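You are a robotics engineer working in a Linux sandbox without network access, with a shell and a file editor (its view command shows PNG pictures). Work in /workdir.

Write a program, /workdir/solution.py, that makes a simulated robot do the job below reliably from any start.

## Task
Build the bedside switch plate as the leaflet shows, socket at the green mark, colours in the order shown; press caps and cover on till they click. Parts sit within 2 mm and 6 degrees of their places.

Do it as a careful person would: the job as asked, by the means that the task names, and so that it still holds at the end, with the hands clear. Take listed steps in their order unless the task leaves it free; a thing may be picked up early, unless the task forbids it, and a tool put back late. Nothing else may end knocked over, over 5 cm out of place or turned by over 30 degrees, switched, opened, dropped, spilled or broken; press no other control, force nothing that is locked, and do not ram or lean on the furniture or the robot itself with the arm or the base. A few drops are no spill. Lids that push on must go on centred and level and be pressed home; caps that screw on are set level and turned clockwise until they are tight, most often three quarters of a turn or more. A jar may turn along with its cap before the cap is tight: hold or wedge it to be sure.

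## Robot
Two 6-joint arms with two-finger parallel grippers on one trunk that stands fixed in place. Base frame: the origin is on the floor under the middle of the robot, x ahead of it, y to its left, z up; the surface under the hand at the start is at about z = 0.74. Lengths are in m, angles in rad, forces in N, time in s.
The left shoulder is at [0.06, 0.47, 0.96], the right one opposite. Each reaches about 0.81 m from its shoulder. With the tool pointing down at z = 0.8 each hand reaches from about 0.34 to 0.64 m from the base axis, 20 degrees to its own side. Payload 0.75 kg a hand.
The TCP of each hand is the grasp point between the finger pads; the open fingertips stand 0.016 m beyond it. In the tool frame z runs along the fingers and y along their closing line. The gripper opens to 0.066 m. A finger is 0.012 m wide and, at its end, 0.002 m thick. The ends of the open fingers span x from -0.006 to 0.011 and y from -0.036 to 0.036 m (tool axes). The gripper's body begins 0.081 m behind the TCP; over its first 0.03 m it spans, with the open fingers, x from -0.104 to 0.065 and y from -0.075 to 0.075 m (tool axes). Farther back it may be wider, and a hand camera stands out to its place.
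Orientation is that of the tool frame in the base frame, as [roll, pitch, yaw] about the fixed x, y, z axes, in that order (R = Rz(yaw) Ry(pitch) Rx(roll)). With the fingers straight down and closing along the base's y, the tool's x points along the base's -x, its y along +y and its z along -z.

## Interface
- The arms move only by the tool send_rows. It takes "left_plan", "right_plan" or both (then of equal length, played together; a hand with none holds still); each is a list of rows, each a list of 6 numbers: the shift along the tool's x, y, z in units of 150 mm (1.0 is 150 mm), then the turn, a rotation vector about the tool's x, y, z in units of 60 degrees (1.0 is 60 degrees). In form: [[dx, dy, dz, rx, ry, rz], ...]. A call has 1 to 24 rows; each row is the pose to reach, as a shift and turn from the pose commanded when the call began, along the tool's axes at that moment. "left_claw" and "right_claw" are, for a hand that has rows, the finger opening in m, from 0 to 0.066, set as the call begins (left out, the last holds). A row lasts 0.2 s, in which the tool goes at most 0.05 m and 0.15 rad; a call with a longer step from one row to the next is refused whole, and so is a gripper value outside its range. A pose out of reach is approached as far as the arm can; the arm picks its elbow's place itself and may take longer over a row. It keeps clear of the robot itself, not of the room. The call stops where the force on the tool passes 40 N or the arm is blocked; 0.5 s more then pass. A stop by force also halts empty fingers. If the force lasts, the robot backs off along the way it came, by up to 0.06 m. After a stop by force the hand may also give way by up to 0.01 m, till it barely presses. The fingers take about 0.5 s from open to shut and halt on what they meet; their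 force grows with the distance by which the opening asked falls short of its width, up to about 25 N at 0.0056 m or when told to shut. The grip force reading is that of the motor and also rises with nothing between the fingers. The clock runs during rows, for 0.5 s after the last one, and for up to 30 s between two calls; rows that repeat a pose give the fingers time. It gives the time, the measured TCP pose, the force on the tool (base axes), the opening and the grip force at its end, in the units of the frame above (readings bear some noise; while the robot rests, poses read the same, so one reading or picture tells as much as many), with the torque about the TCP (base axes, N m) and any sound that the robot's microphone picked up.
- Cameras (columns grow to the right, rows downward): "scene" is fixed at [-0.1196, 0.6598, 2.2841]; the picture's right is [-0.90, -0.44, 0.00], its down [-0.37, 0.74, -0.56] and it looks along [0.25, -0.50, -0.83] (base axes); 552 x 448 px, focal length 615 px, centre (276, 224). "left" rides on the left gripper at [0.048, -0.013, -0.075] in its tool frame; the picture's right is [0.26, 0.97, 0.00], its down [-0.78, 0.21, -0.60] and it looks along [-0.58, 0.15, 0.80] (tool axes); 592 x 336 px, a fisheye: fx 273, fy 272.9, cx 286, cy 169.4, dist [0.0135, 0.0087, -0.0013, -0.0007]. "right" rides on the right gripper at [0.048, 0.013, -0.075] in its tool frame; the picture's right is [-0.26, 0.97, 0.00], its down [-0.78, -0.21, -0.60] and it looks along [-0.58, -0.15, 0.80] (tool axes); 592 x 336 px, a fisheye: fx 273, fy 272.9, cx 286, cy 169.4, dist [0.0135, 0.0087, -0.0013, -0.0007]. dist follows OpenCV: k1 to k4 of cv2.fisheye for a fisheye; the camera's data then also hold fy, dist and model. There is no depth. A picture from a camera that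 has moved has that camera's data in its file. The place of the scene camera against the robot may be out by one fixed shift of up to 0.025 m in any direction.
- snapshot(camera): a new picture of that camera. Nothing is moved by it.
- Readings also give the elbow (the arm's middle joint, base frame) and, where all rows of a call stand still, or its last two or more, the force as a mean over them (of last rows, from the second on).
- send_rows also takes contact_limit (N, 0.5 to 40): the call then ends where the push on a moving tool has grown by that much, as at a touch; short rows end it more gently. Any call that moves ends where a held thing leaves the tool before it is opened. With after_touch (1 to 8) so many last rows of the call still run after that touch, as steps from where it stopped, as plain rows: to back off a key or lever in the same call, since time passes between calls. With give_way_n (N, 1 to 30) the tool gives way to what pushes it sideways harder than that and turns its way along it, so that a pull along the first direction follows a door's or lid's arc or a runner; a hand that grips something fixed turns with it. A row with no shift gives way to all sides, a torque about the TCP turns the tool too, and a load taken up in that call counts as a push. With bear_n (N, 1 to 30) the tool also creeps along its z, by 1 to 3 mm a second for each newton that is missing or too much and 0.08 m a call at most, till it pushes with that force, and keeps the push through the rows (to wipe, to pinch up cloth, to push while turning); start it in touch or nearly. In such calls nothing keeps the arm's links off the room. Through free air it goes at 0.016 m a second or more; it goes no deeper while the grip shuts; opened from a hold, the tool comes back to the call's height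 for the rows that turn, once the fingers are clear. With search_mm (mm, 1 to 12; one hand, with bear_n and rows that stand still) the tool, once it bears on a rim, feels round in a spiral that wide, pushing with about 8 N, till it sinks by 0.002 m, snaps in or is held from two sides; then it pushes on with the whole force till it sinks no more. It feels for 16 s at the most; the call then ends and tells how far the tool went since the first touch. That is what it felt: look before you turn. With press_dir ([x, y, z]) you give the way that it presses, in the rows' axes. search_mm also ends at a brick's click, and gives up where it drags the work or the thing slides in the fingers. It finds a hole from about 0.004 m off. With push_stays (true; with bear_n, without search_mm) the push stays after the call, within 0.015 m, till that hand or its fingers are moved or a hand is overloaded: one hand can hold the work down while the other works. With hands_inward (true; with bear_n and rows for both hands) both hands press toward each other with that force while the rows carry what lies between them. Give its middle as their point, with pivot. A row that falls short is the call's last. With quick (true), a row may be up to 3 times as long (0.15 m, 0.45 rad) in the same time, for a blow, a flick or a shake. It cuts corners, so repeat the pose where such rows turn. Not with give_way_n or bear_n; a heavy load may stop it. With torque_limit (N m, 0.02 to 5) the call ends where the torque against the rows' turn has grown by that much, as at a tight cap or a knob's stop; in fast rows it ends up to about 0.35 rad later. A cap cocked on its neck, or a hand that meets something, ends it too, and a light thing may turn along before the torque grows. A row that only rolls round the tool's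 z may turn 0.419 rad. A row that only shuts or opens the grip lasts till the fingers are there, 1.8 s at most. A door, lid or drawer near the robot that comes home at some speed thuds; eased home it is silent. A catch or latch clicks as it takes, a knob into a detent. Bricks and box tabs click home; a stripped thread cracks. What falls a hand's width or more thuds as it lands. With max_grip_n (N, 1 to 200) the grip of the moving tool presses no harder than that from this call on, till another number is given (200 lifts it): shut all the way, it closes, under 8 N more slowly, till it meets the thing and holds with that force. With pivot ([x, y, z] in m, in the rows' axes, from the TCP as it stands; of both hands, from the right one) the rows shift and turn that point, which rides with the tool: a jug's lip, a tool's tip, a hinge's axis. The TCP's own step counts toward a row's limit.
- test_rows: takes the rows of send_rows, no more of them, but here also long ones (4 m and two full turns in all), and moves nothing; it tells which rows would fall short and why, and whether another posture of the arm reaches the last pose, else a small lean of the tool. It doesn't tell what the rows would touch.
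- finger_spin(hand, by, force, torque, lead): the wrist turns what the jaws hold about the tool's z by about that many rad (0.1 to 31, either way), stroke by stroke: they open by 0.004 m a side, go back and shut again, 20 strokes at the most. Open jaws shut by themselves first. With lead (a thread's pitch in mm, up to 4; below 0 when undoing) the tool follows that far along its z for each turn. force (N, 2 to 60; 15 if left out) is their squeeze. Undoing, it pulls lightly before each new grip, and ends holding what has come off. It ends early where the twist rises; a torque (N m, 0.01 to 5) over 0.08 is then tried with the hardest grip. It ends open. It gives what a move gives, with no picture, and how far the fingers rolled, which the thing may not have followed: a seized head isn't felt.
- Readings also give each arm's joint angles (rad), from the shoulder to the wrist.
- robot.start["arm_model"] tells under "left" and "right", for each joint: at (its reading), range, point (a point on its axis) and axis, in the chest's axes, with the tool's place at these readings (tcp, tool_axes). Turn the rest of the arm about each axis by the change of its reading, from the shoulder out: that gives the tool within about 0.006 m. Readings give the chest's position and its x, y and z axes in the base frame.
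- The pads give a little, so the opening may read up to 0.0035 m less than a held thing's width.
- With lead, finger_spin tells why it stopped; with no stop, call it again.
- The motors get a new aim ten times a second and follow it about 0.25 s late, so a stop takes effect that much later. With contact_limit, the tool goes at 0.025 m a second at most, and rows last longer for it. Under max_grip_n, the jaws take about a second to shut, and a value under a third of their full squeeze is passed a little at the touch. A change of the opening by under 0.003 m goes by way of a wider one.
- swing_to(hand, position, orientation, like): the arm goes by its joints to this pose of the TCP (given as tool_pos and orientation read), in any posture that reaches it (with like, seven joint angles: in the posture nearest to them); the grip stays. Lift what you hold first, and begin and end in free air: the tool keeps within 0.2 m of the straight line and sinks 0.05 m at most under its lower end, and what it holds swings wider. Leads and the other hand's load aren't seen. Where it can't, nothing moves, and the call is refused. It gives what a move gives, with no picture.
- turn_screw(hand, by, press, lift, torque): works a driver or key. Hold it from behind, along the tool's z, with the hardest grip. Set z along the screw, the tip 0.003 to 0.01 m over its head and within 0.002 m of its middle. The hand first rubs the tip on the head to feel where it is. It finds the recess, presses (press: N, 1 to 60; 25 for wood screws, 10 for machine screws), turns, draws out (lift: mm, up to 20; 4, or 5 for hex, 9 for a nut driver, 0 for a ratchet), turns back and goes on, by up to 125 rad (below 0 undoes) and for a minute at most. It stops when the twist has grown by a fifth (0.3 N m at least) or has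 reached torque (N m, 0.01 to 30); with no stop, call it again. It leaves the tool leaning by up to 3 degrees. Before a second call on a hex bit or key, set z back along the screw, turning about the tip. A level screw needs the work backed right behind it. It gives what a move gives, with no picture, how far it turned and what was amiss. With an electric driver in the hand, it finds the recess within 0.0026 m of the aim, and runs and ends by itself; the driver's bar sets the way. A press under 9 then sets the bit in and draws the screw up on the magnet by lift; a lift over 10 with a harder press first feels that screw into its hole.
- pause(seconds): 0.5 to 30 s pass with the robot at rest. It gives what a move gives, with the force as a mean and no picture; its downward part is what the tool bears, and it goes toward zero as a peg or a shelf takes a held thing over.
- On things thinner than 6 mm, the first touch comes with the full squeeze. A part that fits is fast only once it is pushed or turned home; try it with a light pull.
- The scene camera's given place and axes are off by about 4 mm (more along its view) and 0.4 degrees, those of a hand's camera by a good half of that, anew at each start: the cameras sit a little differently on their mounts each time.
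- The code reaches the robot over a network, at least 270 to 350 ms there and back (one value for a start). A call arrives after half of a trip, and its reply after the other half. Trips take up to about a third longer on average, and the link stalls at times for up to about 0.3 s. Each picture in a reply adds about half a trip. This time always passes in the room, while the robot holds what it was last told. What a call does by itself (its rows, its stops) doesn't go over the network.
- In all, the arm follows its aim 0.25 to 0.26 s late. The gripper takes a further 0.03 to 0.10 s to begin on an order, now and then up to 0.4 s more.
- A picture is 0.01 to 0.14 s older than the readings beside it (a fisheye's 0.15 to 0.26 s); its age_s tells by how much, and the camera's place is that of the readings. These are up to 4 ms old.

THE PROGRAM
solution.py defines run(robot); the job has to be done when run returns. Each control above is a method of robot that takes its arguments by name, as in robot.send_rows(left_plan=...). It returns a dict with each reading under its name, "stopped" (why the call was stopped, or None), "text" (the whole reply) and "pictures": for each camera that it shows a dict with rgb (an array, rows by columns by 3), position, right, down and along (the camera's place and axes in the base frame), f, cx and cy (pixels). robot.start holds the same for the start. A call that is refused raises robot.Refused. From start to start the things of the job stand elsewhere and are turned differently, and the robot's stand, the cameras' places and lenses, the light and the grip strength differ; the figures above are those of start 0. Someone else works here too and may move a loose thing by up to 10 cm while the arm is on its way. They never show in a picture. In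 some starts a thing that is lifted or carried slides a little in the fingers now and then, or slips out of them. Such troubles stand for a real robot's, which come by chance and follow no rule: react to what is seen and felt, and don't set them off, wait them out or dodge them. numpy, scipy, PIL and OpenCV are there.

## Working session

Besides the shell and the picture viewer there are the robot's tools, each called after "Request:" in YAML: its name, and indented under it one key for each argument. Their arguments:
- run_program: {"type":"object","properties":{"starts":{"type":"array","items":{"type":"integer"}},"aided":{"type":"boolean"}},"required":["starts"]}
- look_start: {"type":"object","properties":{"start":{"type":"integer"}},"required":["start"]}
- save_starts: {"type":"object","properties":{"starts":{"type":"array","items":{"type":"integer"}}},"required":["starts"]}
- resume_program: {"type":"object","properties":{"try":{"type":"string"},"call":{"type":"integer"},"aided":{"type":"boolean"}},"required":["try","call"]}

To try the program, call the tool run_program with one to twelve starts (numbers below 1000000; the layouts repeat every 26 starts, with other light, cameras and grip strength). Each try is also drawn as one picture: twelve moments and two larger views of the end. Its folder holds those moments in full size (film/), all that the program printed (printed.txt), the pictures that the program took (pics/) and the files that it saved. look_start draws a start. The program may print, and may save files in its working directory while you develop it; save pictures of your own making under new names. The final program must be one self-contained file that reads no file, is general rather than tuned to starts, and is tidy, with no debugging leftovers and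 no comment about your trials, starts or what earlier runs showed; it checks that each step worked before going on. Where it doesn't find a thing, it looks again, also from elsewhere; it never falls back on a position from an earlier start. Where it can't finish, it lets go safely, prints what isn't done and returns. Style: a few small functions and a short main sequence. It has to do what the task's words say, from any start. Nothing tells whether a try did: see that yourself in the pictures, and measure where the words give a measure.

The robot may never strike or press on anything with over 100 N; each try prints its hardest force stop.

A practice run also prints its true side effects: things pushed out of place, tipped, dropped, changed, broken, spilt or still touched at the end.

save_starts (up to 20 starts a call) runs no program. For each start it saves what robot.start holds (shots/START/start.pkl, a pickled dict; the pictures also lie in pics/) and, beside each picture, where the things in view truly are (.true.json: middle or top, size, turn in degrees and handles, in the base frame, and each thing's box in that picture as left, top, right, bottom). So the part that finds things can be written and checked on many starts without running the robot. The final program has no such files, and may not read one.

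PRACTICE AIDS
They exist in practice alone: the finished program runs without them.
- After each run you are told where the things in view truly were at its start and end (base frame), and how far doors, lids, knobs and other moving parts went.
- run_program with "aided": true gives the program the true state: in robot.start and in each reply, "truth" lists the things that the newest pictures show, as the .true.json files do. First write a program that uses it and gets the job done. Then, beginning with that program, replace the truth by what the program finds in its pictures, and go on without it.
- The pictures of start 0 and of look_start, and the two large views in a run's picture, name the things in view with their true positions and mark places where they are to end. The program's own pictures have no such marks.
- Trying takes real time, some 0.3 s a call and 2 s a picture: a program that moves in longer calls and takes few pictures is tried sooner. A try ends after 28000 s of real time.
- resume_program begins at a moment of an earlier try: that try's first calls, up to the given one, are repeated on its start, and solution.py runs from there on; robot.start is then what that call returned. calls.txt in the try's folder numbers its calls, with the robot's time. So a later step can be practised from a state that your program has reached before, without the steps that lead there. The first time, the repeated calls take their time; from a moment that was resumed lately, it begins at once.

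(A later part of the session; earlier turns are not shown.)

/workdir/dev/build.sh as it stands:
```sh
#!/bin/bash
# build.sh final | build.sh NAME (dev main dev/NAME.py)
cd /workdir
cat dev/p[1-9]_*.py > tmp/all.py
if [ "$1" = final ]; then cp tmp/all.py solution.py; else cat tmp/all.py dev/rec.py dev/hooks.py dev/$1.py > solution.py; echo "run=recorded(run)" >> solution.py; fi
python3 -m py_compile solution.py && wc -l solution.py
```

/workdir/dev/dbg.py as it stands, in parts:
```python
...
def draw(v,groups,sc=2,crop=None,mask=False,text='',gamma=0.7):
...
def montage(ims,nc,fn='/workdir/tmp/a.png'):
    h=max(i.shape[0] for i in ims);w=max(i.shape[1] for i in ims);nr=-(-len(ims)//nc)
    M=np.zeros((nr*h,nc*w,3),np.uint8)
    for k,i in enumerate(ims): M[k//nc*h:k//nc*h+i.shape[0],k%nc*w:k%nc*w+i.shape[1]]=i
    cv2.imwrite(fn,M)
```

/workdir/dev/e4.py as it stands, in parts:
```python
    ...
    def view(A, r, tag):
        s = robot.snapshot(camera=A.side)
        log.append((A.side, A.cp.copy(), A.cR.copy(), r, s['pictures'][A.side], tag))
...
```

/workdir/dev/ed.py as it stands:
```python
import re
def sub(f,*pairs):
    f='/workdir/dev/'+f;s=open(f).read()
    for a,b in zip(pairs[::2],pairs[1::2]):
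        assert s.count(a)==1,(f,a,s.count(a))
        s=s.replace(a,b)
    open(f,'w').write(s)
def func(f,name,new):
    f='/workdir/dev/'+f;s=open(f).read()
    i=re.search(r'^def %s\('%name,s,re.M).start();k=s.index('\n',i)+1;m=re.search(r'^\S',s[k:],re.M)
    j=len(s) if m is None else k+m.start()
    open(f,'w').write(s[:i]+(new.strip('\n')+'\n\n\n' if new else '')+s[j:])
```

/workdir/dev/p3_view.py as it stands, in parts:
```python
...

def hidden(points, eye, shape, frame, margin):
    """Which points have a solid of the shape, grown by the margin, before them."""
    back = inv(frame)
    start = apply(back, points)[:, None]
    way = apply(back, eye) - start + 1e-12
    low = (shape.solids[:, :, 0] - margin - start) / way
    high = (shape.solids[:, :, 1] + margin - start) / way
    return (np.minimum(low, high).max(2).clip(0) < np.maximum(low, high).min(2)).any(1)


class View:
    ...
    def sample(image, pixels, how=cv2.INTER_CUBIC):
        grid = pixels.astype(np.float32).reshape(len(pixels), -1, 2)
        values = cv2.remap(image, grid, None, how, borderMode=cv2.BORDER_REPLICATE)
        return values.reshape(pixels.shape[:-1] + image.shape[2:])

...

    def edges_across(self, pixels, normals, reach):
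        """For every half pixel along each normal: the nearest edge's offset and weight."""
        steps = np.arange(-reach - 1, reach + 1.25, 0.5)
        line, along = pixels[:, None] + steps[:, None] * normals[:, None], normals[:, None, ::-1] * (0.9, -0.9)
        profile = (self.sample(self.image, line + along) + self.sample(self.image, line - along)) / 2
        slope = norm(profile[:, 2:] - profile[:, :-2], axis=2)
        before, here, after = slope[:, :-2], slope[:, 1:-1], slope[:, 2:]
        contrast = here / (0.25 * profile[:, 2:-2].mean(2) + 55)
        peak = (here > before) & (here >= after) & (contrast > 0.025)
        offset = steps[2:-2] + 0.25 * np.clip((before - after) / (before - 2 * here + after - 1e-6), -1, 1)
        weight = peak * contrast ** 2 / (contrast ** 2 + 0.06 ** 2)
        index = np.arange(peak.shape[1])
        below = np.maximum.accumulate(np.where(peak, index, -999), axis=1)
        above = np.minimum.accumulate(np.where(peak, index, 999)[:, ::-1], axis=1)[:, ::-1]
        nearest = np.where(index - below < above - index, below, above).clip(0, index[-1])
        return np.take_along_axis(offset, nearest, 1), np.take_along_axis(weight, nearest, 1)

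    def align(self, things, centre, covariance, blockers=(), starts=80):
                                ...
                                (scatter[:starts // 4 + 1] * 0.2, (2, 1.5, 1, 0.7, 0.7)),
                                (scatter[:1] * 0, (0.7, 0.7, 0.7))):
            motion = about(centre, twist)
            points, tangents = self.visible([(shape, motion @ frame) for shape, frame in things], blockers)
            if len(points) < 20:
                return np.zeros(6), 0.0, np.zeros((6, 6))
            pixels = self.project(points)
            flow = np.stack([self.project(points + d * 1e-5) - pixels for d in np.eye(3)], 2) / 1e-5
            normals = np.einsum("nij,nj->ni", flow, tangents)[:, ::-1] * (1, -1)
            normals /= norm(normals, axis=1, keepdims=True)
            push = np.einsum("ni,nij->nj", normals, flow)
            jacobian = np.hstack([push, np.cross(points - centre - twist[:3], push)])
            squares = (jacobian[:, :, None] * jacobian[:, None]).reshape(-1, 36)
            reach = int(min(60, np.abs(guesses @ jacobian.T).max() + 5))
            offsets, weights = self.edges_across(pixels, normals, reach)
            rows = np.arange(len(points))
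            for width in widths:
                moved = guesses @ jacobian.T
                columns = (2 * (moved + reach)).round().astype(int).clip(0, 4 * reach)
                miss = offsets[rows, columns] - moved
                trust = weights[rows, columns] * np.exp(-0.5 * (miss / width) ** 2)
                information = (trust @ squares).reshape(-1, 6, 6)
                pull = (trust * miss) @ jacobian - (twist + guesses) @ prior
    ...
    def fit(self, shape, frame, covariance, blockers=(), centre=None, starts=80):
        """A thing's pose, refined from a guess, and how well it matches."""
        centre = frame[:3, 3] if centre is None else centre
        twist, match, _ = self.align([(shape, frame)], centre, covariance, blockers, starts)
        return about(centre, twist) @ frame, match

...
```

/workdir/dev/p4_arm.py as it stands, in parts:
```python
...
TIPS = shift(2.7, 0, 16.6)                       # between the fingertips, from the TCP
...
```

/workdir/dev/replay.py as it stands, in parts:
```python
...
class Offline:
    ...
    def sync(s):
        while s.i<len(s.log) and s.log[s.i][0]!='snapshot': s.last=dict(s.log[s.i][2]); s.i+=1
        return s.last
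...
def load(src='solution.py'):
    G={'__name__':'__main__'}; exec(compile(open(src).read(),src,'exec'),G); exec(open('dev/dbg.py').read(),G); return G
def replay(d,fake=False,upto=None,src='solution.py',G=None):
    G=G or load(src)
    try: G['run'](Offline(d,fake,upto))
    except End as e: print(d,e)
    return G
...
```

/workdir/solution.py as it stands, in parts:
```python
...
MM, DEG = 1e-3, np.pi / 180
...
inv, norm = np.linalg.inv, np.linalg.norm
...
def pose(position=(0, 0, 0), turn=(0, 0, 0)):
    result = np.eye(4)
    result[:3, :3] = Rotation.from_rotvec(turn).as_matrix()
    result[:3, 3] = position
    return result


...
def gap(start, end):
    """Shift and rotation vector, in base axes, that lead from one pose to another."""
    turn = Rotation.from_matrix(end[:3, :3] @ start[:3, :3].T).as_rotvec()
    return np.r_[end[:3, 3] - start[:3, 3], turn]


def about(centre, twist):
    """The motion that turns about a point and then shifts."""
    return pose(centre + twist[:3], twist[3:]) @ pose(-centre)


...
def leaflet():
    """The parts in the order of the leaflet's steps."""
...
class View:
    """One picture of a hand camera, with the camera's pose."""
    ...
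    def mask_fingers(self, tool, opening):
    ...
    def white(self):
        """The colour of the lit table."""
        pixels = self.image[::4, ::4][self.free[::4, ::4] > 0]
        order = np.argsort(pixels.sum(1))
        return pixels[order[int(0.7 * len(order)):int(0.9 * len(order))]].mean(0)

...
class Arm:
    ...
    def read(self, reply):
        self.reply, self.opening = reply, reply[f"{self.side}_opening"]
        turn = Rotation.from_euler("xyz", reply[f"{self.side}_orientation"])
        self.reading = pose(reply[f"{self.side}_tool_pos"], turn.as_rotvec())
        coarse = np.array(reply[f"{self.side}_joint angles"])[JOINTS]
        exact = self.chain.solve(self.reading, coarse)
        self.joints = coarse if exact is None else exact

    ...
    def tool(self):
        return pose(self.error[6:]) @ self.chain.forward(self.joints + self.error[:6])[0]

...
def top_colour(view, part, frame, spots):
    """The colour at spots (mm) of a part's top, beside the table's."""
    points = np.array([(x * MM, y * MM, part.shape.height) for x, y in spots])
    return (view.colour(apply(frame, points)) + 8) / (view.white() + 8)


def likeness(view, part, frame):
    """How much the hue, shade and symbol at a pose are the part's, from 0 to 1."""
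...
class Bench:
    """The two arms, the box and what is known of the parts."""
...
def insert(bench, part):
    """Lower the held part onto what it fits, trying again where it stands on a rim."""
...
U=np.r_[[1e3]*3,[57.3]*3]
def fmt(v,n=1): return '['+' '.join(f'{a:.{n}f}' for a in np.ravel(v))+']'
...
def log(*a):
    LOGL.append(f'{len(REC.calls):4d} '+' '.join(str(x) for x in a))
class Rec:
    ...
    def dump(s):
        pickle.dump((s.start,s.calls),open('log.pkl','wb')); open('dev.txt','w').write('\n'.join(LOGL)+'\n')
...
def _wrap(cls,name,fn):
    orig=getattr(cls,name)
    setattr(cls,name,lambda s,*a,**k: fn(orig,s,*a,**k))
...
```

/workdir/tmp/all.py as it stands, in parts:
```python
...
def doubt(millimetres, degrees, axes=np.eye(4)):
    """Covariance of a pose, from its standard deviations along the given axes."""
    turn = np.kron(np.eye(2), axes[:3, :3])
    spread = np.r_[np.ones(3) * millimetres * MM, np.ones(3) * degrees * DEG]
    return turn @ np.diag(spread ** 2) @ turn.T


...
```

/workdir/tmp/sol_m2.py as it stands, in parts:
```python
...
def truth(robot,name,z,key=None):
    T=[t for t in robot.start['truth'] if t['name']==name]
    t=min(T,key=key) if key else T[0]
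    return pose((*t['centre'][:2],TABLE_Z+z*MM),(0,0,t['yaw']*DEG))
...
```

View /workdir/tmp/b.png

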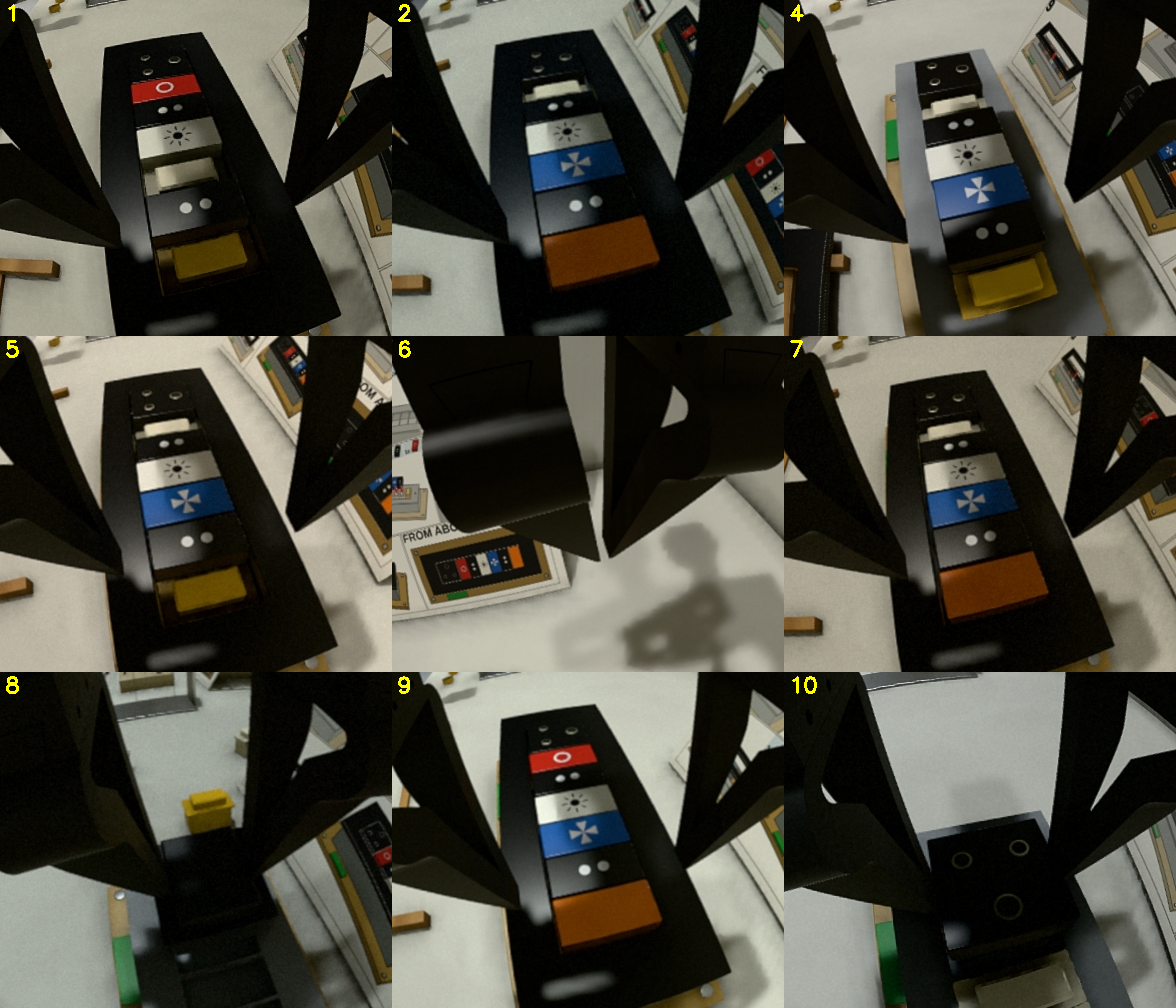

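```bash
cd /workdir && cat > dev/hooks.py <<'E'

def _fn(name,fn):
    orig=globals()[name]; globals()[name]=lambda *a,**k: fn(orig,*a,**k)
LAST={};DATA=[];FITS=[]
def _fit(o,s,shape,frame,*a,**k):
    r=o(s,shape,frame,*a,**k); FITS.append(r); return r
_wrap(View,'fit',_fit)
def _look2(o,s,*a,**k):
    v=o(s,*a,**k); FITS.clear()
    DATA.append(dict(kind='look',call=len(REC.calls),side=s.side,camera=v.camera,tool=s.tool,opening=s.opening,box=B.box,
        parts=[(p.pose,p.seated) for p in B.parts],error=s.error.copy())); return v
_wrap(Arm,'look',_look2)
def _after(name):
    def f(o,bench,*a,**k):
        arm=next((x for x in a if isinstance(x,Arm)),bench.right);part=next((x for x in a if isinstance(x,Part)),arm.load)
        prior=part.pose;held=arm.held;n=len(DATA)
        try: return o(bench,*a,**k)
        finally:
          if len(DATA)>n and FITS:
            if name=='track': prior=arm.tool@held
            if name=='check_seated': prior=bench.box@part.seat
            r=max(FITS,key=lambda r:r[1]+(r[0] is part.pose))
            DATA[-1].update(kind=name,part=bench.parts.index(part),prior=prior,result=r,args=[x for x in a if np.isscalar(x)])
            log(name,'%.2f '%r[1]+fmt(gap(np.eye(4),inv(prior)@r[0])*U))
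    return f
for n in ('locate','track','check_seated'): _fn(n,_after(n))
def _pick(o,b,arm,part,hold,width):
    log('PICK',part.name,arm.side,fmt(gap(np.eye(4),part.pose)*U,0),'z',fmt((part.pose@hold)[:3,2],3),width); return o(b,arm,part,hold,width)
_fn('pick',_pick)
def _survey(o,b,*a,**k):
    t=time.time(); n=len(DATA); r=o(b,*a,**k)
    for d in DATA[n:]: d.update(kind='survey',group=n)
    log('SURVEY','%.0fs'%(time.time()-t),'; '.join(p.name[:8]+fmt(gap(np.eye(4),p.pose)[[0,1,5]]*U[[0,1,5]],0) for p in b.parts if p.pose is not None and not p.seated)); return r
_fn('survey',_survey)
def _tr(o,s,*a):
    log('TROUBLE',*a); o(s,*a)
_wrap(Trouble,'__init__',_tr)
def _bi(o,s,*a):
    global B
    B=s; o(s,*a)
_wrap(Bench,'__init__',_bi)
def _dump(o,s):
    o(s); pickle.dump(DATA,open('data.pkl','wb'))
_wrap(Rec,'dump',_dump)
E
dev/build.sh m3; cp solution.py tmp/sol_013.py; cat > tmp/ds.py <<'E'
import sys;sys.path.insert(0,'dev')
from replay import *
d=sys.argv[2];G=replay(d,src=sys.argv[1]);pickle.dump(G['DATA'],open(d+'/data.pkl','wb'));print(d,len(G['DATA']),len(G['REC'].calls))
E
time (ls -d runs/013_start[1-9]* | xargs -P2 -n1 python3 tmp/ds.py tmp/sol_013.py 2>&1 | tr '\n' ' '); grep -v '\^' runs/013_start0/dev.txt | head -12
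```

```text
1068 solution.py
Traceback (most recent call last): Traceback (most recent call last):   File "/workdir/tmp/ds.py", line 3, in <module>     d=sys.argv[2];G=replay(d,src=sys.argv[1]);pickle.dump(G['DATA'],open(d+'/data.pkl','wb'));print(d,len(G['DATA']),len(G['REC'].calls))                     ~~~~~~^^^^^^^^^^^^^^^^^^^   File "/workdir/tmp/ds.py", line 3, in <module>     d=sys.argv[2];G=replay(d,src=sys.argv[1]);pickle.dump(G['DATA'],open(d+'/data.pkl','wb'));print(d,len(G['DATA']),len(G['REC'].calls))                     ~~~~~~^^^^^^^^^^^^^^^^^^^   File "/workdir/dev/replay.py", line 42, in replay     G=G or load(src)            ~~~~^^^^^   File "/workdir/dev/replay.py", line 40, in load     G={'__name__':'__main__'}; exec(compile(open(src).read(),src,'exec'),G); exec(open('dev/dbg.py').read(),G); return G                                ~~~~^^^^^^^^^^^^^^^^^^^^^^^^^^^^^^^^^^^^^^^^   File "/workdir/dev/replay.py", line 42, in replay     G=G or load(src)            ~~~~^^^^^   File "tmp/sol_013.py", line 1015, in <module>     _wrap(View,'fit',_fit)     ^^^^^   File "/workdir/dev/replay.py", line 40, in load     G={'__name__':'__main__'}; exec(compile(open(src).read(),src,'exec'),G); exec(open('dev/dbg.py').read(),G); return G                                ~~~~^^^^^^^^^^^^^^^^^^^^^^^^^^^^^^^^^^^^^^^^   File "tmp/sol_013.py", line 1015, in <module>     _wrap(View,'fit',_fit)     ^^^^^ NameError: name '_wrap' is not defined NameError: name '_wrap' is not defined Traceback (most recent call last):   File "/workdir/tmp/ds.py", line 3, in <module>     d=sys.argv[2];G=replay(d,src=sys.argv[1]);pickle.dump(G['DATA'],open(d+'/data.pkl','wb'));print(d,len(G['DATA']),len(G['REC'].calls))                     ~~~~~~^^^^^^^^^^^^^^^^^^^   File "/workdir/dev/replay.py", line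 42, in replay     G=G or load(src)            ~~~~^^^^^   File "/workdir/dev/replay.py", line 40, in load     G={'__name__':'__main__'}; exec(compile(open(src).read(),src,'exec'),G); exec(open('dev/dbg.py').read(),G); return G                                ~~~~^^^^^^^^^^^^^^^^^^^^^^^^^^^^^^^^^^^^^^^^   File "tmp/sol_013.py", line 1015, in <module>     _wrap(View,'fit',_fit)     ^^^^^ NameError: name '_wrap' is not defined Traceback (most recent call last):   File "/workdir/tmp/ds.py", line 3, in <module>     d=sys.argv[2];G=replay(d,src=sys.argv[1]);pickle.dump(G['DATA'],open(d+'/data.pkl','wb'));print(d,len(G['DATA']),len(G['REC'].calls))                     ~~~~~~^^^^^^^^^^^^^^^^^^^   File "/workdir/dev/replay.py", line 42, in replay     G=G or load(src)            ~~~~^^^^^   File "/workdir/dev/replay.py", line 40, in load     G={'__name__':'__main__'}; exec(compile(open(src).read(),src,'exec'),G); exec(open('dev/dbg.py').read(),G); return G                                ~~~~^^^^^^^^^^^^^^^^^^^^^^^^^^^^^^^^^^^^^^^^   File "tmp/sol_013.py", line 1015, in <module>     _wrap(View,'fit',_fit)     ^^^^^ NameError: name '_wrap' is not defined Traceback (most recent call last):   File "/workdir/tmp/ds.py", line 3, in <module>     d=sys.argv[2];G=replay(d,src=sys.argv[1]);pickle.dump(G['DATA'],open(d+'/data.pkl','wb'));print(d,len(G['DATA']),len(G['REC'].calls))                     ~~~~~~^^^^^^^^^^^^^^^^^^^   File "/workdir/dev/replay.py", line 42, in replay     G=G or load(src)            ~~~~^^^^^   File "/workdir/dev/replay.py", line 40, in load     G={'__name__':'__main__'}; exec(compile(open(src).read(),src,'exec'),G); exec(open('dev/dbg.py').read(),G); return G                                ~~~~^^^^^^^^^^^^^^^^^^^^^^^^^^^^^^^^^^^^^^^^   File "tmp/sol_013.py", line 1015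, in <module>     _wrap(View,'fit',_fit)     ^^^^^ NameError: name '_wrap' is not defined Traceback (most recent call last):   File "/workdir/tmp/ds.py", line 3, in <module>     d=sys.argv[2];G=replay(d,src=sys.argv[1]);pickle.dump(G['DATA'],open(d+'/data.pkl','wb'));print(d,len(G['DATA']),len(G['REC'].calls))                     ~~~~~~^^^^^^^^^^^^^^^^^^^   File "/workdir/dev/replay.py", line 42, in replay     G=G or load(src)            ~~~~^^^^^   File "/workdir/dev/replay.py", line 40, in load     G={'__name__':'__main__'}; exec(compile(open(src).read(),src,'exec'),G); exec(open('dev/dbg.py').read(),G); return G                                ~~~~^^^^^^^^^^^^^^^^^^^^^^^^^^^^^^^^^^^^^^^^   File "tmp/sol_013.py", line 1015, in <module>     _wrap(View,'fit',_fit)     ^^^^^ NameError: name '_wrap' is not defined Traceback (most recent call last):   File "/workdir/tmp/ds.py", line 3, in <module>     d=sys.argv[2];G=replay(d,src=sys.argv[1]);pickle.dump(G['DATA'],open(d+'/data.pkl','wb'));print(d,len(G['DATA']),len(G['REC'].calls))                     ~~~~~~^^^^^^^^^^^^^^^^^^^   File "/workdir/dev/replay.py", line 42, in replay     G=G or load(src)            ~~~~^^^^^   File "/workdir/dev/replay.py", line 40, in load     G={'__name__':'__main__'}; exec(compile(open(src).read(),src,'exec'),G); exec(open('dev/dbg.py').read(),G); return G                                ~~~~^^^^^^^^^^^^^^^^^^^^^^^^^^^^^^^^^^^^^^^^   File "tmp/sol_013.py", line 1015, in <module>     _wrap(View,'fit',_fit)     ^^^^^ NameError: name '_wrap' is not defined Traceback (most recent call last):   File "/workdir/tmp/ds.py", line 3, in <module>     d=sys.argv[2];G=replay(d,src=sys.argv[1]);pickle.dump(G['DATA'],open(d+'/data.pkl','wb'));print(d,len(G['DATA']),len(G['REC'].calls))                     ~~~~~~^^^^^^^^^^^^^^^^^^^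   File "/workdir/dev/replay.py", line 42, in replay     G=G or load(src)            ~~~~^^^^^   File "/workdir/dev/replay.py", line 40, in load     G={'__name__':'__main__'}; exec(compile(open(src).read(),src,'exec'),G); exec(open('dev/dbg.py').read(),G); return G                                ~~~~^^^^^^^^^^^^^^^^^^^^^^^^^^^^^^^^^^^^^^^^   File "tmp/sol_013.py", line 1015, in <module>     _wrap(View,'fit',_fit)     ^^^^^ NameError: name '_wrap' is not defined Traceback (most recent call last):   File "/workdir/tmp/ds.py", line 3, in <module>     d=sys.argv[2];G=replay(d,src=sys.argv[1]);pickle.dump(G['DATA'],open(d+'/data.pkl','wb'));print(d,len(G['DATA']),len(G['REC'].calls))                     ~~~~~~^^^^^^^^^^^^^^^^^^^   File "/workdir/dev/replay.py", line 42, in replay     G=G or load(src)            ~~~~^^^^^   File "/workdir/dev/replay.py", line 40, in load     G={'__name__':'__main__'}; exec(compile(open(src).read(),src,'exec'),G); exec(open('dev/dbg.py').read(),G); return G                                ~~~~^^^^^^^^^^^^^^^^^^^^^^^^^^^^^^^^^^^^^^^^   File "tmp/sol_013.py", line 1015, in <module>     _wrap(View,'fit',_fit)     ^^^^^ NameError: name '_wrap' is not defined    3 move l [282.7 180.0 976.6] miss [-0.7 0.6 1.8 -0.4 -0.2 0.0] F [8 -12 3] o66.0
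  File "solution.py", line 1005, in run
    try: main(REC)
  File "solution.py", line 1055, in run
    calibrate(bench)
  File "solution.py", line 753, in calibrate
    right.move(bench.box @ station, step=0.04)
real	0m1.628s
user	0m2.500s
sys	0m0.353s
```

```bash
cd /workdir && cat >> dev/rec.py <<'E'
def _wrap(cls,name,fn):
    orig=getattr(cls,name)
    setattr(cls,name,lambda s,*a,**k: fn(orig,s,*a,**k))
def _cal(o,s,view,lm,*a,**k):
    t=s.tool; m=o(s,view,lm,*a,**k); log('cal',s.side,'%.2f'%m,fmt(gap(t,s.tool)*U),fmt(s.error*1e3,0)); return m
_wrap(Arm,'calibrate',_cal)
def _move(o,s,*t,**k):
    r=o(s,*t,**k); log('move',s.side[0],fmt(t[-1][:3,3]*1e3),'miss',fmt(gap(t[-1],s.tool)*U),'F',fmt(s.reply[s.side+'_contact_force'],0),'o%.1f'%(s.opening*1e3)); return r
_wrap(Arm,'move',_move)
VIEWS=[]
def _look(o,s,*a,**k):
    off=type(REC.robot).__name__=='Offline'
    if off: s.read(REC.robot.sync())
    v=o(s,*a,**k); v.n=REC.robot.i if off else len(REC.calls); v.side=s.side
    if off: VIEWS.append(v); del VIEWS[:-40]
    return v
_wrap(Arm,'look',_look)
def _align(o,s,things,centre,cov,blockers=(),*a,**k):
    r=o(s,things,centre,cov,blockers,*a,**k); M=about(centre,r[0])
    s.__dict__.setdefault('fits',[]).append(([(sh,M@f) for sh,f in things],list(blockers),s.camera,r[1],r[0])); del s.fits[:-3]; return r
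_wrap(View,'align',_align)
E
sed -i 's/call=len(REC.calls),side/call=v.n,side/' dev/hooks.py
dev/build.sh m3; cp solution.py tmp/sol_013.py; python3 tmp/ds.py tmp/sol_013.py runs/013_start8 2>&1 | tail -3 && ls runs/013_start8/data.pkl && (ls -d runs/013_start[1-79]* | xargs -P2 -n1 python3 tmp/ds.py tmp/sol_013.py 2>&1 | tail -20| tr '\n' ' '); ls runs/013_start8/pics | head -8
```

```text
1089 solution.py
EXC Trouble('it is not seen in the hand')
runs/013_start8 37 99
runs/013_start8/data.pkl
EXC Trouble('it does not go in') runs/013_start10 121 343 runs/013_start1 194 531 runs/013_start2 186 527 EXC Trouble('it does not sit in its place') runs/013_start4 155 437 runs/013_start5 190 526 EXC Trouble('no hand reaches it') runs/013_start6 218 582 runs/013_start7 169 487 runs/013_start9 157 467 000_left.json
000_left.png
000_right.json
000_right.png
000_scene.json
000_scene.png
006_right.json
006_right.png
```

```bash
cd /workdir && cat > dev/data.py <<'E'
# from data import *: program globals + records(run, kinds) with .view, .truth (pose of the part in my frame), .part
import sys;sys.path.insert(0,'/workdir/dev')
from replay import *
G=load(os.environ.get('SRC','solution.py'));globals().update({k:v for k,v in G.items() if k not in('__name__','log')})
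from types import SimpleNamespace as NS
def records(d,kinds=None,test=lambda r:True):
    D=pickle.load(open(d+'/data.pkl','rb'));st,calls=pickle.load(open(d+'/log.pkl','rb'))
    snaps=[c[2] for c in calls if c[0]=='snapshot']
    files=sorted((f for f in glob.glob(d+'/pics/*.png') if '/000_' not in f),key=lambda f:int(f.split('/')[-1].split('_')[0]))
    bx=[t['centre'][0]+.08 for r in [st]+snaps for t in r.get('truth') or [] if t['name']=='blue dispenser pump head']
    TB=pose((bx[0] if bx else .485,-.19,.74),(0,0,-np.pi/2))
    for i,(r,s,f) in enumerate(zip(D,snaps,files)):
        r=NS(**r);r.i=i;r.run=d.split('start')[-1]
        if kinds and r.kind not in kinds: continue
        P=leaflet()
        for p,(a,b) in zip(P,r.parts): p.pose,p.seated=a,b
        r.parts=P;r.part=P[r.part] if hasattr(r,'part') else None
        if not test(r): continue
        p=dict(s['pictures'][r.side]);p['rgb']=cv2.imread(f)[:,:,::-1];r.picture=p
        v=r.view=View(p,r.camera);v.mask_fingers(r.tool,r.opening);v.n=f'{r.run}:{r.call}'
        M=np.eye(4) if r.box is None else r.box@inv(TB)
        r.all=[]
        for t in s.get('truth') or []:
            q=[q for q in P if q.name in t['name']]
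            if q and 'yaw' in t: r.all.append((q[0].name,M@pose(t['centre'],(0,0,t['yaw']*DEG))@pose((0,0,-q[0].shape.height/2))))
        if r.part: r.truth=min([a for n,a in r.all if n==r.part.name],key=lambda a:norm(gap(a,r.prior)[:3]),default=None)
        r.bench=Bench.__new__(Bench);r.bench.parts=P;r.bench.box=r.box;r.bench.rests=[]
        yield r
def runs(p): return sorted(glob.glob('/workdir/runs/'+p+'/data.pkl')) and [f[:-9] for f in sorted(glob.glob('/workdir/runs/'+p+'/data.pkl'))]
E
cat > tmp/a1.py <<'E'
import sys;sys.path.insert(0,'dev')
from data import *
out={};bad=[]
for d in runs('013*'):
    for r in records(d,['locate']):
        p,v,g=r.part,r.view,r.result[0]
        if r.truth is None or norm(gap(r.truth,r.prior)[:3])>.015 or r.result[1]<.45: print(v.n,p.name,'%.2f'%r.result[1],None if r.truth is None else fmt(gap(r.prior,r.truth)*U,0));continue
        end = 0.82 * (p.shape.half[1] / MM if p.plate else p.pinch[1, 1])
        b=top_colour(v,p,g,[(x, y) for x in (-4, 0, 4) for y in (-end, end)])
        out.setdefault(p.name,[]).append(np.r_[b/b.max(),b.max(),abs(np.log(top_colour(v,p,g,p.symbol).sum()/b.sum())) if p.symbol else 0,r.result[1],likeness(v,p,g),v.white().mean()/100])
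for k,a in out.items(): print(k,len(a),*[fmt(np.nanpercentile(a,q,axis=0)*100,0) for q in (0,50,100)])
E
python3 tmp/a1.py
```

```text
2:82 socket module 0.40 [1 -1 -1 -0 0 -0]
2:100 socket module 0.45 [-1 -1 1 0 -0 0]
2:102 socket module 0.43 [1 -1 -1 -0 -0 -0]
6:329 socket face 0.53 [-108 -210 -0 0 -0 99]
6:562 cover plate 0.53 [-323 -69 0 -0 -0 -1]
6:564 cover plate 0.39 [-336 -71 -2 0 -0 -1]
8:82 socket module 0.42 [1 -1 -2 -0 -0 0]
grid frame 18 [90 96 92 32 0 77 99 118] [97 100 99 51 0 85 100 136] [100 100 100 58 0 89 100 159]
socket module 34 [76 91 64 6 0 49 99 139] [95 100 86 9 0 57 100 173] [100 100 100 39 0 78 100 221]
switch module 138 [100 92 60 29 0 50 30 143] [100 95 73 44 0 69 89 183] [100 99 92 116 0 80 100 230]
lamp module 32 [100 78 9 45 0 60 90 145] [100 79 12 53 0 72 93 181] [100 81 19 94 0 80 100 220]
socket face 16 [88 94 84 6 5 66 45 141] [96 99 100 30 29 71 77 157] [100 100 100 61 149 84 100 177]
red rocker 21 [100 18 11 42 0 53 0 146] [100 53 51 82 0 64 1 166] [100 66 68 94 0 70 99 190]
black rocker 28 [85 91 64 8 10 54 40 136] [97 97 100 41 80 63 96 158] [100 100 100 61 203 77 100 191]
white rocker 14 [97 98 91 56 95 78 98 138] [99 99 100 88 229 82 100 156] [100 100 100 117 298 90 100 192]
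blue rocker 15 [13 51 100 32 0 68 0 137] [19 54 100 60 0 81 77 165] [61 74 100 91 0 89 100 175]
orange lens 18 [100 52 9 61 0 81 0 146] [100 65 36 93 0 85 41 157] [100 83 73 117 0 90 100 180]
cover plate 10 [83 95 78 9 0 75 100 139] [97 99 85 11 0 80 100 156] [100 100 100 13 0 82 100 191]
```

```bash
cd /workdir && cat > tmp/a2.py <<'E'
import sys;sys.path.insert(0,'dev')
from data import *
ims=[]
for s,c in [(4,322),(4,301),(10,280),(6,329),(2,82),(2,100),(8,82),(8,92),(8,94),(6,562),(4,432),(5,97)]:
    r=next(records(f'runs/013_start{s}',['locate','track','check_seated'],lambda r:r.call>=c))
    ims.append(draw(r.view,[([(r.part.shape,r.result[0])],[])],1.2,(160,70,460,336),text=f'{r.view.n} {r.kind} {r.result[1]:.2f}',gamma=.5))
montage(ims,4)
E
python3 tmp/a2.py
```

```text
(no output)
```

View /workdir/tmp/a.png

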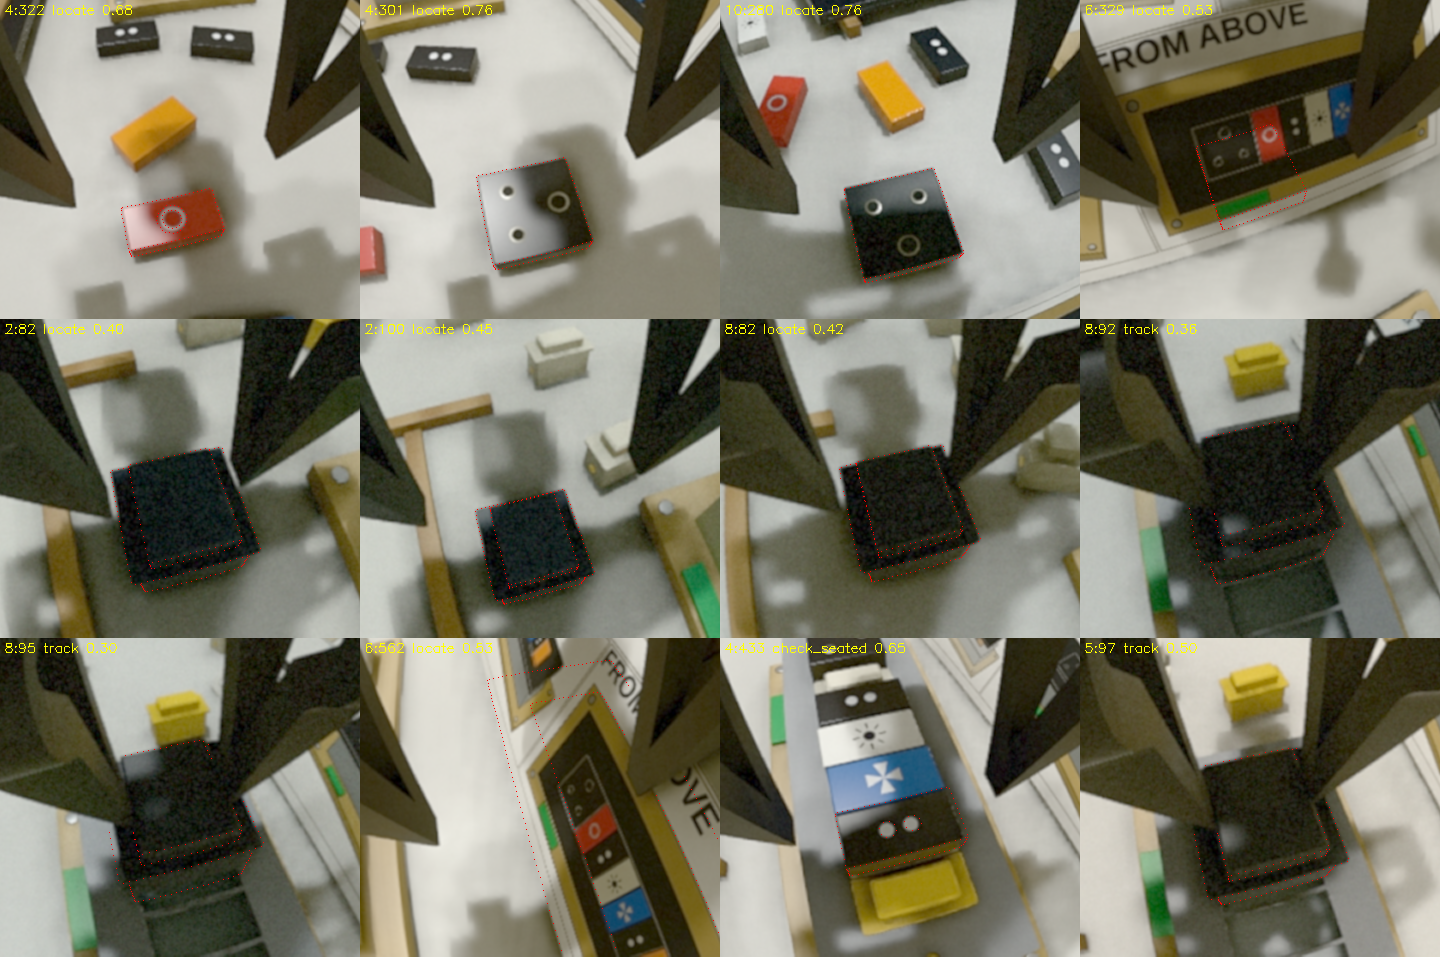

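```bash
cd /workdir && cat > tmp/a3.py <<'E'
import sys;sys.path.insert(0,'dev')
from data import *
# error (in box axes) of tracked poses over the box
out={}
for d in runs(sys.argv[1]):
    row={}
    for r in records(d,['track'],lambda r:r.side=='right' and norm(gap(r.box@r.part.seat,r.prior)[:2])<.01):
        if r.truth is None: continue
        c=pose((0,0,r.part.shape.height/2));e=gap(inv(r.box)@r.truth@c,inv(r.box)@r.result[0]@c)*U
        row.setdefault(r.part.name,[]).append(e)
    print(d[-7:],' '.join(k[:2]+k.split()[1][0]+'%d'%len(a)+fmt(np.mean(a,0)[:2]*10,0)+'%.0f'%(10*norm(np.std(a,0)[:2])) for k,a in row.items()))
E
python3 tmp/a3.py '013*'; python3 - <<'E'
import cv2,numpy as np,glob
for s in (1,2,5,8,9):
    f=sorted(glob.glob(f'/workdir/runs/013_start{s}/pics/*right.png'))[22];a=cv2.imread(f).astype(np.float32);b=cv2.GaussianBlur(a,(0,0),2);r=a-b;l=b.mean(2)
    g=np.hypot(*np.gradient(l))<.4
    print(s,[(lo,round(float(1.48*np.median(abs(r[g&(l>lo)&(l<hi)]))),2),round(float(1.48*np.median(abs(r.mean(2)[g&(l>lo)&(l<hi)]))),2)) for lo,hi in ((4,15),(15,40),(40,100),(100,250))])
E
```

```text
_start1 grf3[18 -4]5 som3[5 -8]1 swm17[-2 -1]7 lam3[5 -4]4 sof3[1 -2]6 rer3[14 -0]4 blr6[-1 -1]9 whr3[-3 -12]4 cop3[4 -4]5
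start10 grf3[7 3]5 som3[12 -7]3 swm21[-5 -5]8 lam3[3 -6]3 sof21[5 -0]5
_start2 grf3[6 1]5 som3[18 4]5 swm27[-1 -6]9 lam3[0 -8]6 sof3[-0 -1]3 blr6[-7 -7]6 whr3[-1 -11]5 blr3[-12 -7]9 orl3[3 6]6 cop3[-10 3]5
_start4 grf7[17 2]4 som3[10 -5]6 swm19[-5 -1]9 lam3[-9 -10]8 sof3[1 -1]4 blr6[-5 -4]5 whr3[-3 -5]4 blr3[1 6]3
_start5 grf5[9 -0]5 som5[7 6]5 swm15[1 -6]5 lam3[2 3]6 sof3[-0 5]7 blr6[-4 -3]9 whr3[7 -12]4 blr7[3 -4]5 cop7[-6 1]11
_start6 grf3[-3 1]4 som5[13 -9]11 swm21[-2 -4]8 lam3[5 -1]3 sof3[-2 6]6 rer7[11 1]8 blr6[-4 -2]9 whr13[17 -2]9 blr3[8 -3]1
_start7 grf3[8 1]3 som3[8 -6]3 swm17[5 -5]14 lam5[6 2]7 sof3[9 1]4 blr6[1 -0]6 whr3[0 -7]6 blr3[-3 -10]5 orl3[8 -7]2 cop3[-9 -5]9
_start8 grf3[9 -2]5 som4[18 -6]15
_start9 grf3[13 -1]2 som3[-0 -7]5 swm17[1 -2]6 lam3[3 -5]3 sof3[-2 -2]2 rer3[10 -15]5 blr6[-6 -6]6 whr3[-12 -0]4 blr3[-8 -11]4 orl3[7 -10]2 cop3[-22 -6]5
1 [(4, 1.55, 1.42), (15, 1.55, 1.43), (40, 1.81, 1.7), (100, 1.53, 1.41)]
2 [(4, 2.04, 1.88), (15, 2.06, 1.89), (40, 2.09, 1.93), (100, 2.05, 1.91)]
5 [(4, 1.65, 1.54), (15, 1.78, 1.65), (40, 1.77, 1.64), (100, 1.75, 1.62)]
8 [(4, 1.99, 1.83), (15, 2.08, 1.92), (40, 2.26, 2.08), (100, 2.01, 1.86)]
9 [(4, 1.3, 1.2), (15, 1.34, 1.24), (40, 1.43, 1.29), (100, 1.32, 1.22)]
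```

```bash
cd /workdir && cat > tmp/e.py <<'E'
import sys;sys.path.insert(0,'dev')
from ed import *
sub('p3_view.py','def edges_across(self, pixels, normals, reach):','def edges_across(self, pixels, alongs, normals, reach):',
'''        line, along = pixels[:, None] + steps[:, None] * normals[:, None], normals[:, None, ::-1] * (0.9, -0.9)
        profile = (self.sample(self.image, line + along) + self.sample(self.image, line - along)) / 2
''','''        line = pixels[:, None] + steps[:, None] * normals[:, None]
        profile = np.mean([self.sample(self.image, line + aside * alongs[:, None]) for aside in ASIDE], axis=0)
''','''            normals = np.einsum("nij,nj->ni", flow, tangents)[:, ::-1] * (1, -1)
            normals /= norm(normals, axis=1, keepdims=True)
''','''            alongs = np.einsum("nij,nj->ni", flow, tangents) * MM
            normals = alongs[:, ::-1] * (1, -1) / norm(alongs, axis=1, keepdims=True)
''','self.edges_across(pixels, normals, reach)','self.edges_across(pixels, alongs, normals, reach)',
'here / (0.25 * profile[:, 2:-2].mean(2) + 55)','here / (KA * profile[:, 2:-2].mean(2) + KB)',
'def hidden(','ASIDE=(-.3,.3);KA=.25;KB=55\ndef hidden(')
E
python3 tmp/e.py; dev/build.sh m3; cat > tmp/a4.py <<'E'
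import sys;sys.path.insert(0,'dev')
from data import *
R=[r for d in runs('013*') for r in records(d,['track'],lambda r:r.side=='right' and r.parts.index(r.part) in (1,3,8,10))]
def ev(cov):
    out={};last=None
    for r in R:
        if last is None or last.run!=r.run or last.i!=r.i-1: held=inv(r.tool)@r.prior
        f,m=r.view.fit(r.part.shape,r.tool@held,doubt(*cov,r.tool),centre=(r.tool@TIPS)[:3,3]);d=gap(held,inv(r.tool)@f)*U;held=inv(r.tool)@f;last=r
        if r.truth is not None and norm(gap(r.box@r.part.seat,r.prior)[:2])<.01:
            c=pose((0,0,r.part.shape.height/2));e=gap(inv(r.box)@r.truth@c,inv(r.box)@f@c)*U
            out.setdefault(r.part.name,[]).append(np.r_[e[:2],d[4],m])
    return ' | '.join(k[:2]+fmt(np.mean(a,0)[:2],1)+fmt(np.std(a,0)[:3],2)+' m%.2f %.2f'%(np.min(a,0)[3],np.mean(a,0)[3]) for k,a in out.items())
for A,ka,kb in (((-.3,.3),.25,55),((-1.5,-.5,.5,1.5),.25,55),((-1.5,-.5,.5,1.5),.35,30),(np.linspace(-2,2,7),.35,30),(np.linspace(-2,2,7),.4,18)):
    G.update(ASIDE=A,KA=ka,KB=kb);print(len(A),kb,ev(((1.5,.5,1.5),(1,3,1))))
G.update(ASIDE=np.linspace(-2,2,7),KA=.35,KB=30)
for cov in (((.6,.3,1.5),(.4,1.5,.4)),((.3,.2,1.5),(.2,.7,.2))): print(cov,ev(cov))
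E
python3 tmp/a4.py
```

```text
1090 solution.py
2 55 so[1.0 -0.4][0.81 0.71 2.33] m0.31 0.51 | sw[-0.1 -0.5][0.63 0.57 0.61] m0.70 0.74 | so[0.3 0.0][0.50 0.42 0.57] m0.64 0.77 | bl[-0.6 -0.2][0.52 0.49 0.38] m0.54 0.64
4 55 so[1.0 -0.3][0.91 0.67 2.68] m0.31 0.50 | sw[-0.1 -0.5][0.64 0.57 0.71] m0.70 0.74 | so[0.3 -0.0][0.50 0.48 0.84] m0.65 0.77 | bl[-0.6 -0.2][0.52 0.51 0.42] m0.55 0.65
4 30 so[1.0 -0.3][0.89 0.66 2.25] m0.42 0.62 | sw[0.3 -0.4][1.07 0.62 2.20] m0.68 0.75 | so[0.3 -0.0][0.49 0.48 0.56] m0.73 0.83 | bl[-0.6 -0.2][0.52 0.52 0.40] m0.66 0.73
7 30 so[0.7 -0.3][0.48 0.64 1.45] m0.45 0.62 | sw[-0.0 -0.5][0.70 0.57 1.62] m0.72 0.75 | so[0.4 -0.1][0.50 0.48 0.55] m0.72 0.83 | bl[-0.6 -0.2][0.52 0.51 0.43] m0.65 0.74
7 18 so[0.7 -0.3][0.44 0.66 1.02] m0.53 0.68 | sw[-0.0 -0.5][0.70 0.57 1.63] m0.73 0.76 | so[0.4 -0.1][0.51 0.51 0.56] m0.76 0.86 | bl[-0.6 -0.3][0.53 0.57 0.38] m0.69 0.78
((0.6, 0.3, 1.5), (0.4, 1.5, 0.4)) so[0.7 -0.4][0.37 0.62 0.80] m0.42 0.61 | sw[-0.0 -0.5][0.65 0.57 0.70] m0.71 0.75 | so[0.3 0.0][0.49 0.50 0.48] m0.71 0.83 | bl[-0.6 -0.3][0.51 0.56 0.26] m0.65 0.73
((0.3, 0.2, 1.5), (0.2, 0.7, 0.2)) so[1.0 -0.3][0.57 0.62 0.58] m0.37 0.59 | sw[0.0 -0.5][0.65 0.57 0.48] m0.69 0.74 | so[0.3 -0.1][0.53 0.48 0.33] m0.67 0.81 | bl[-0.5 -0.4][0.48 0.53 0.11] m0.64 0.71
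```

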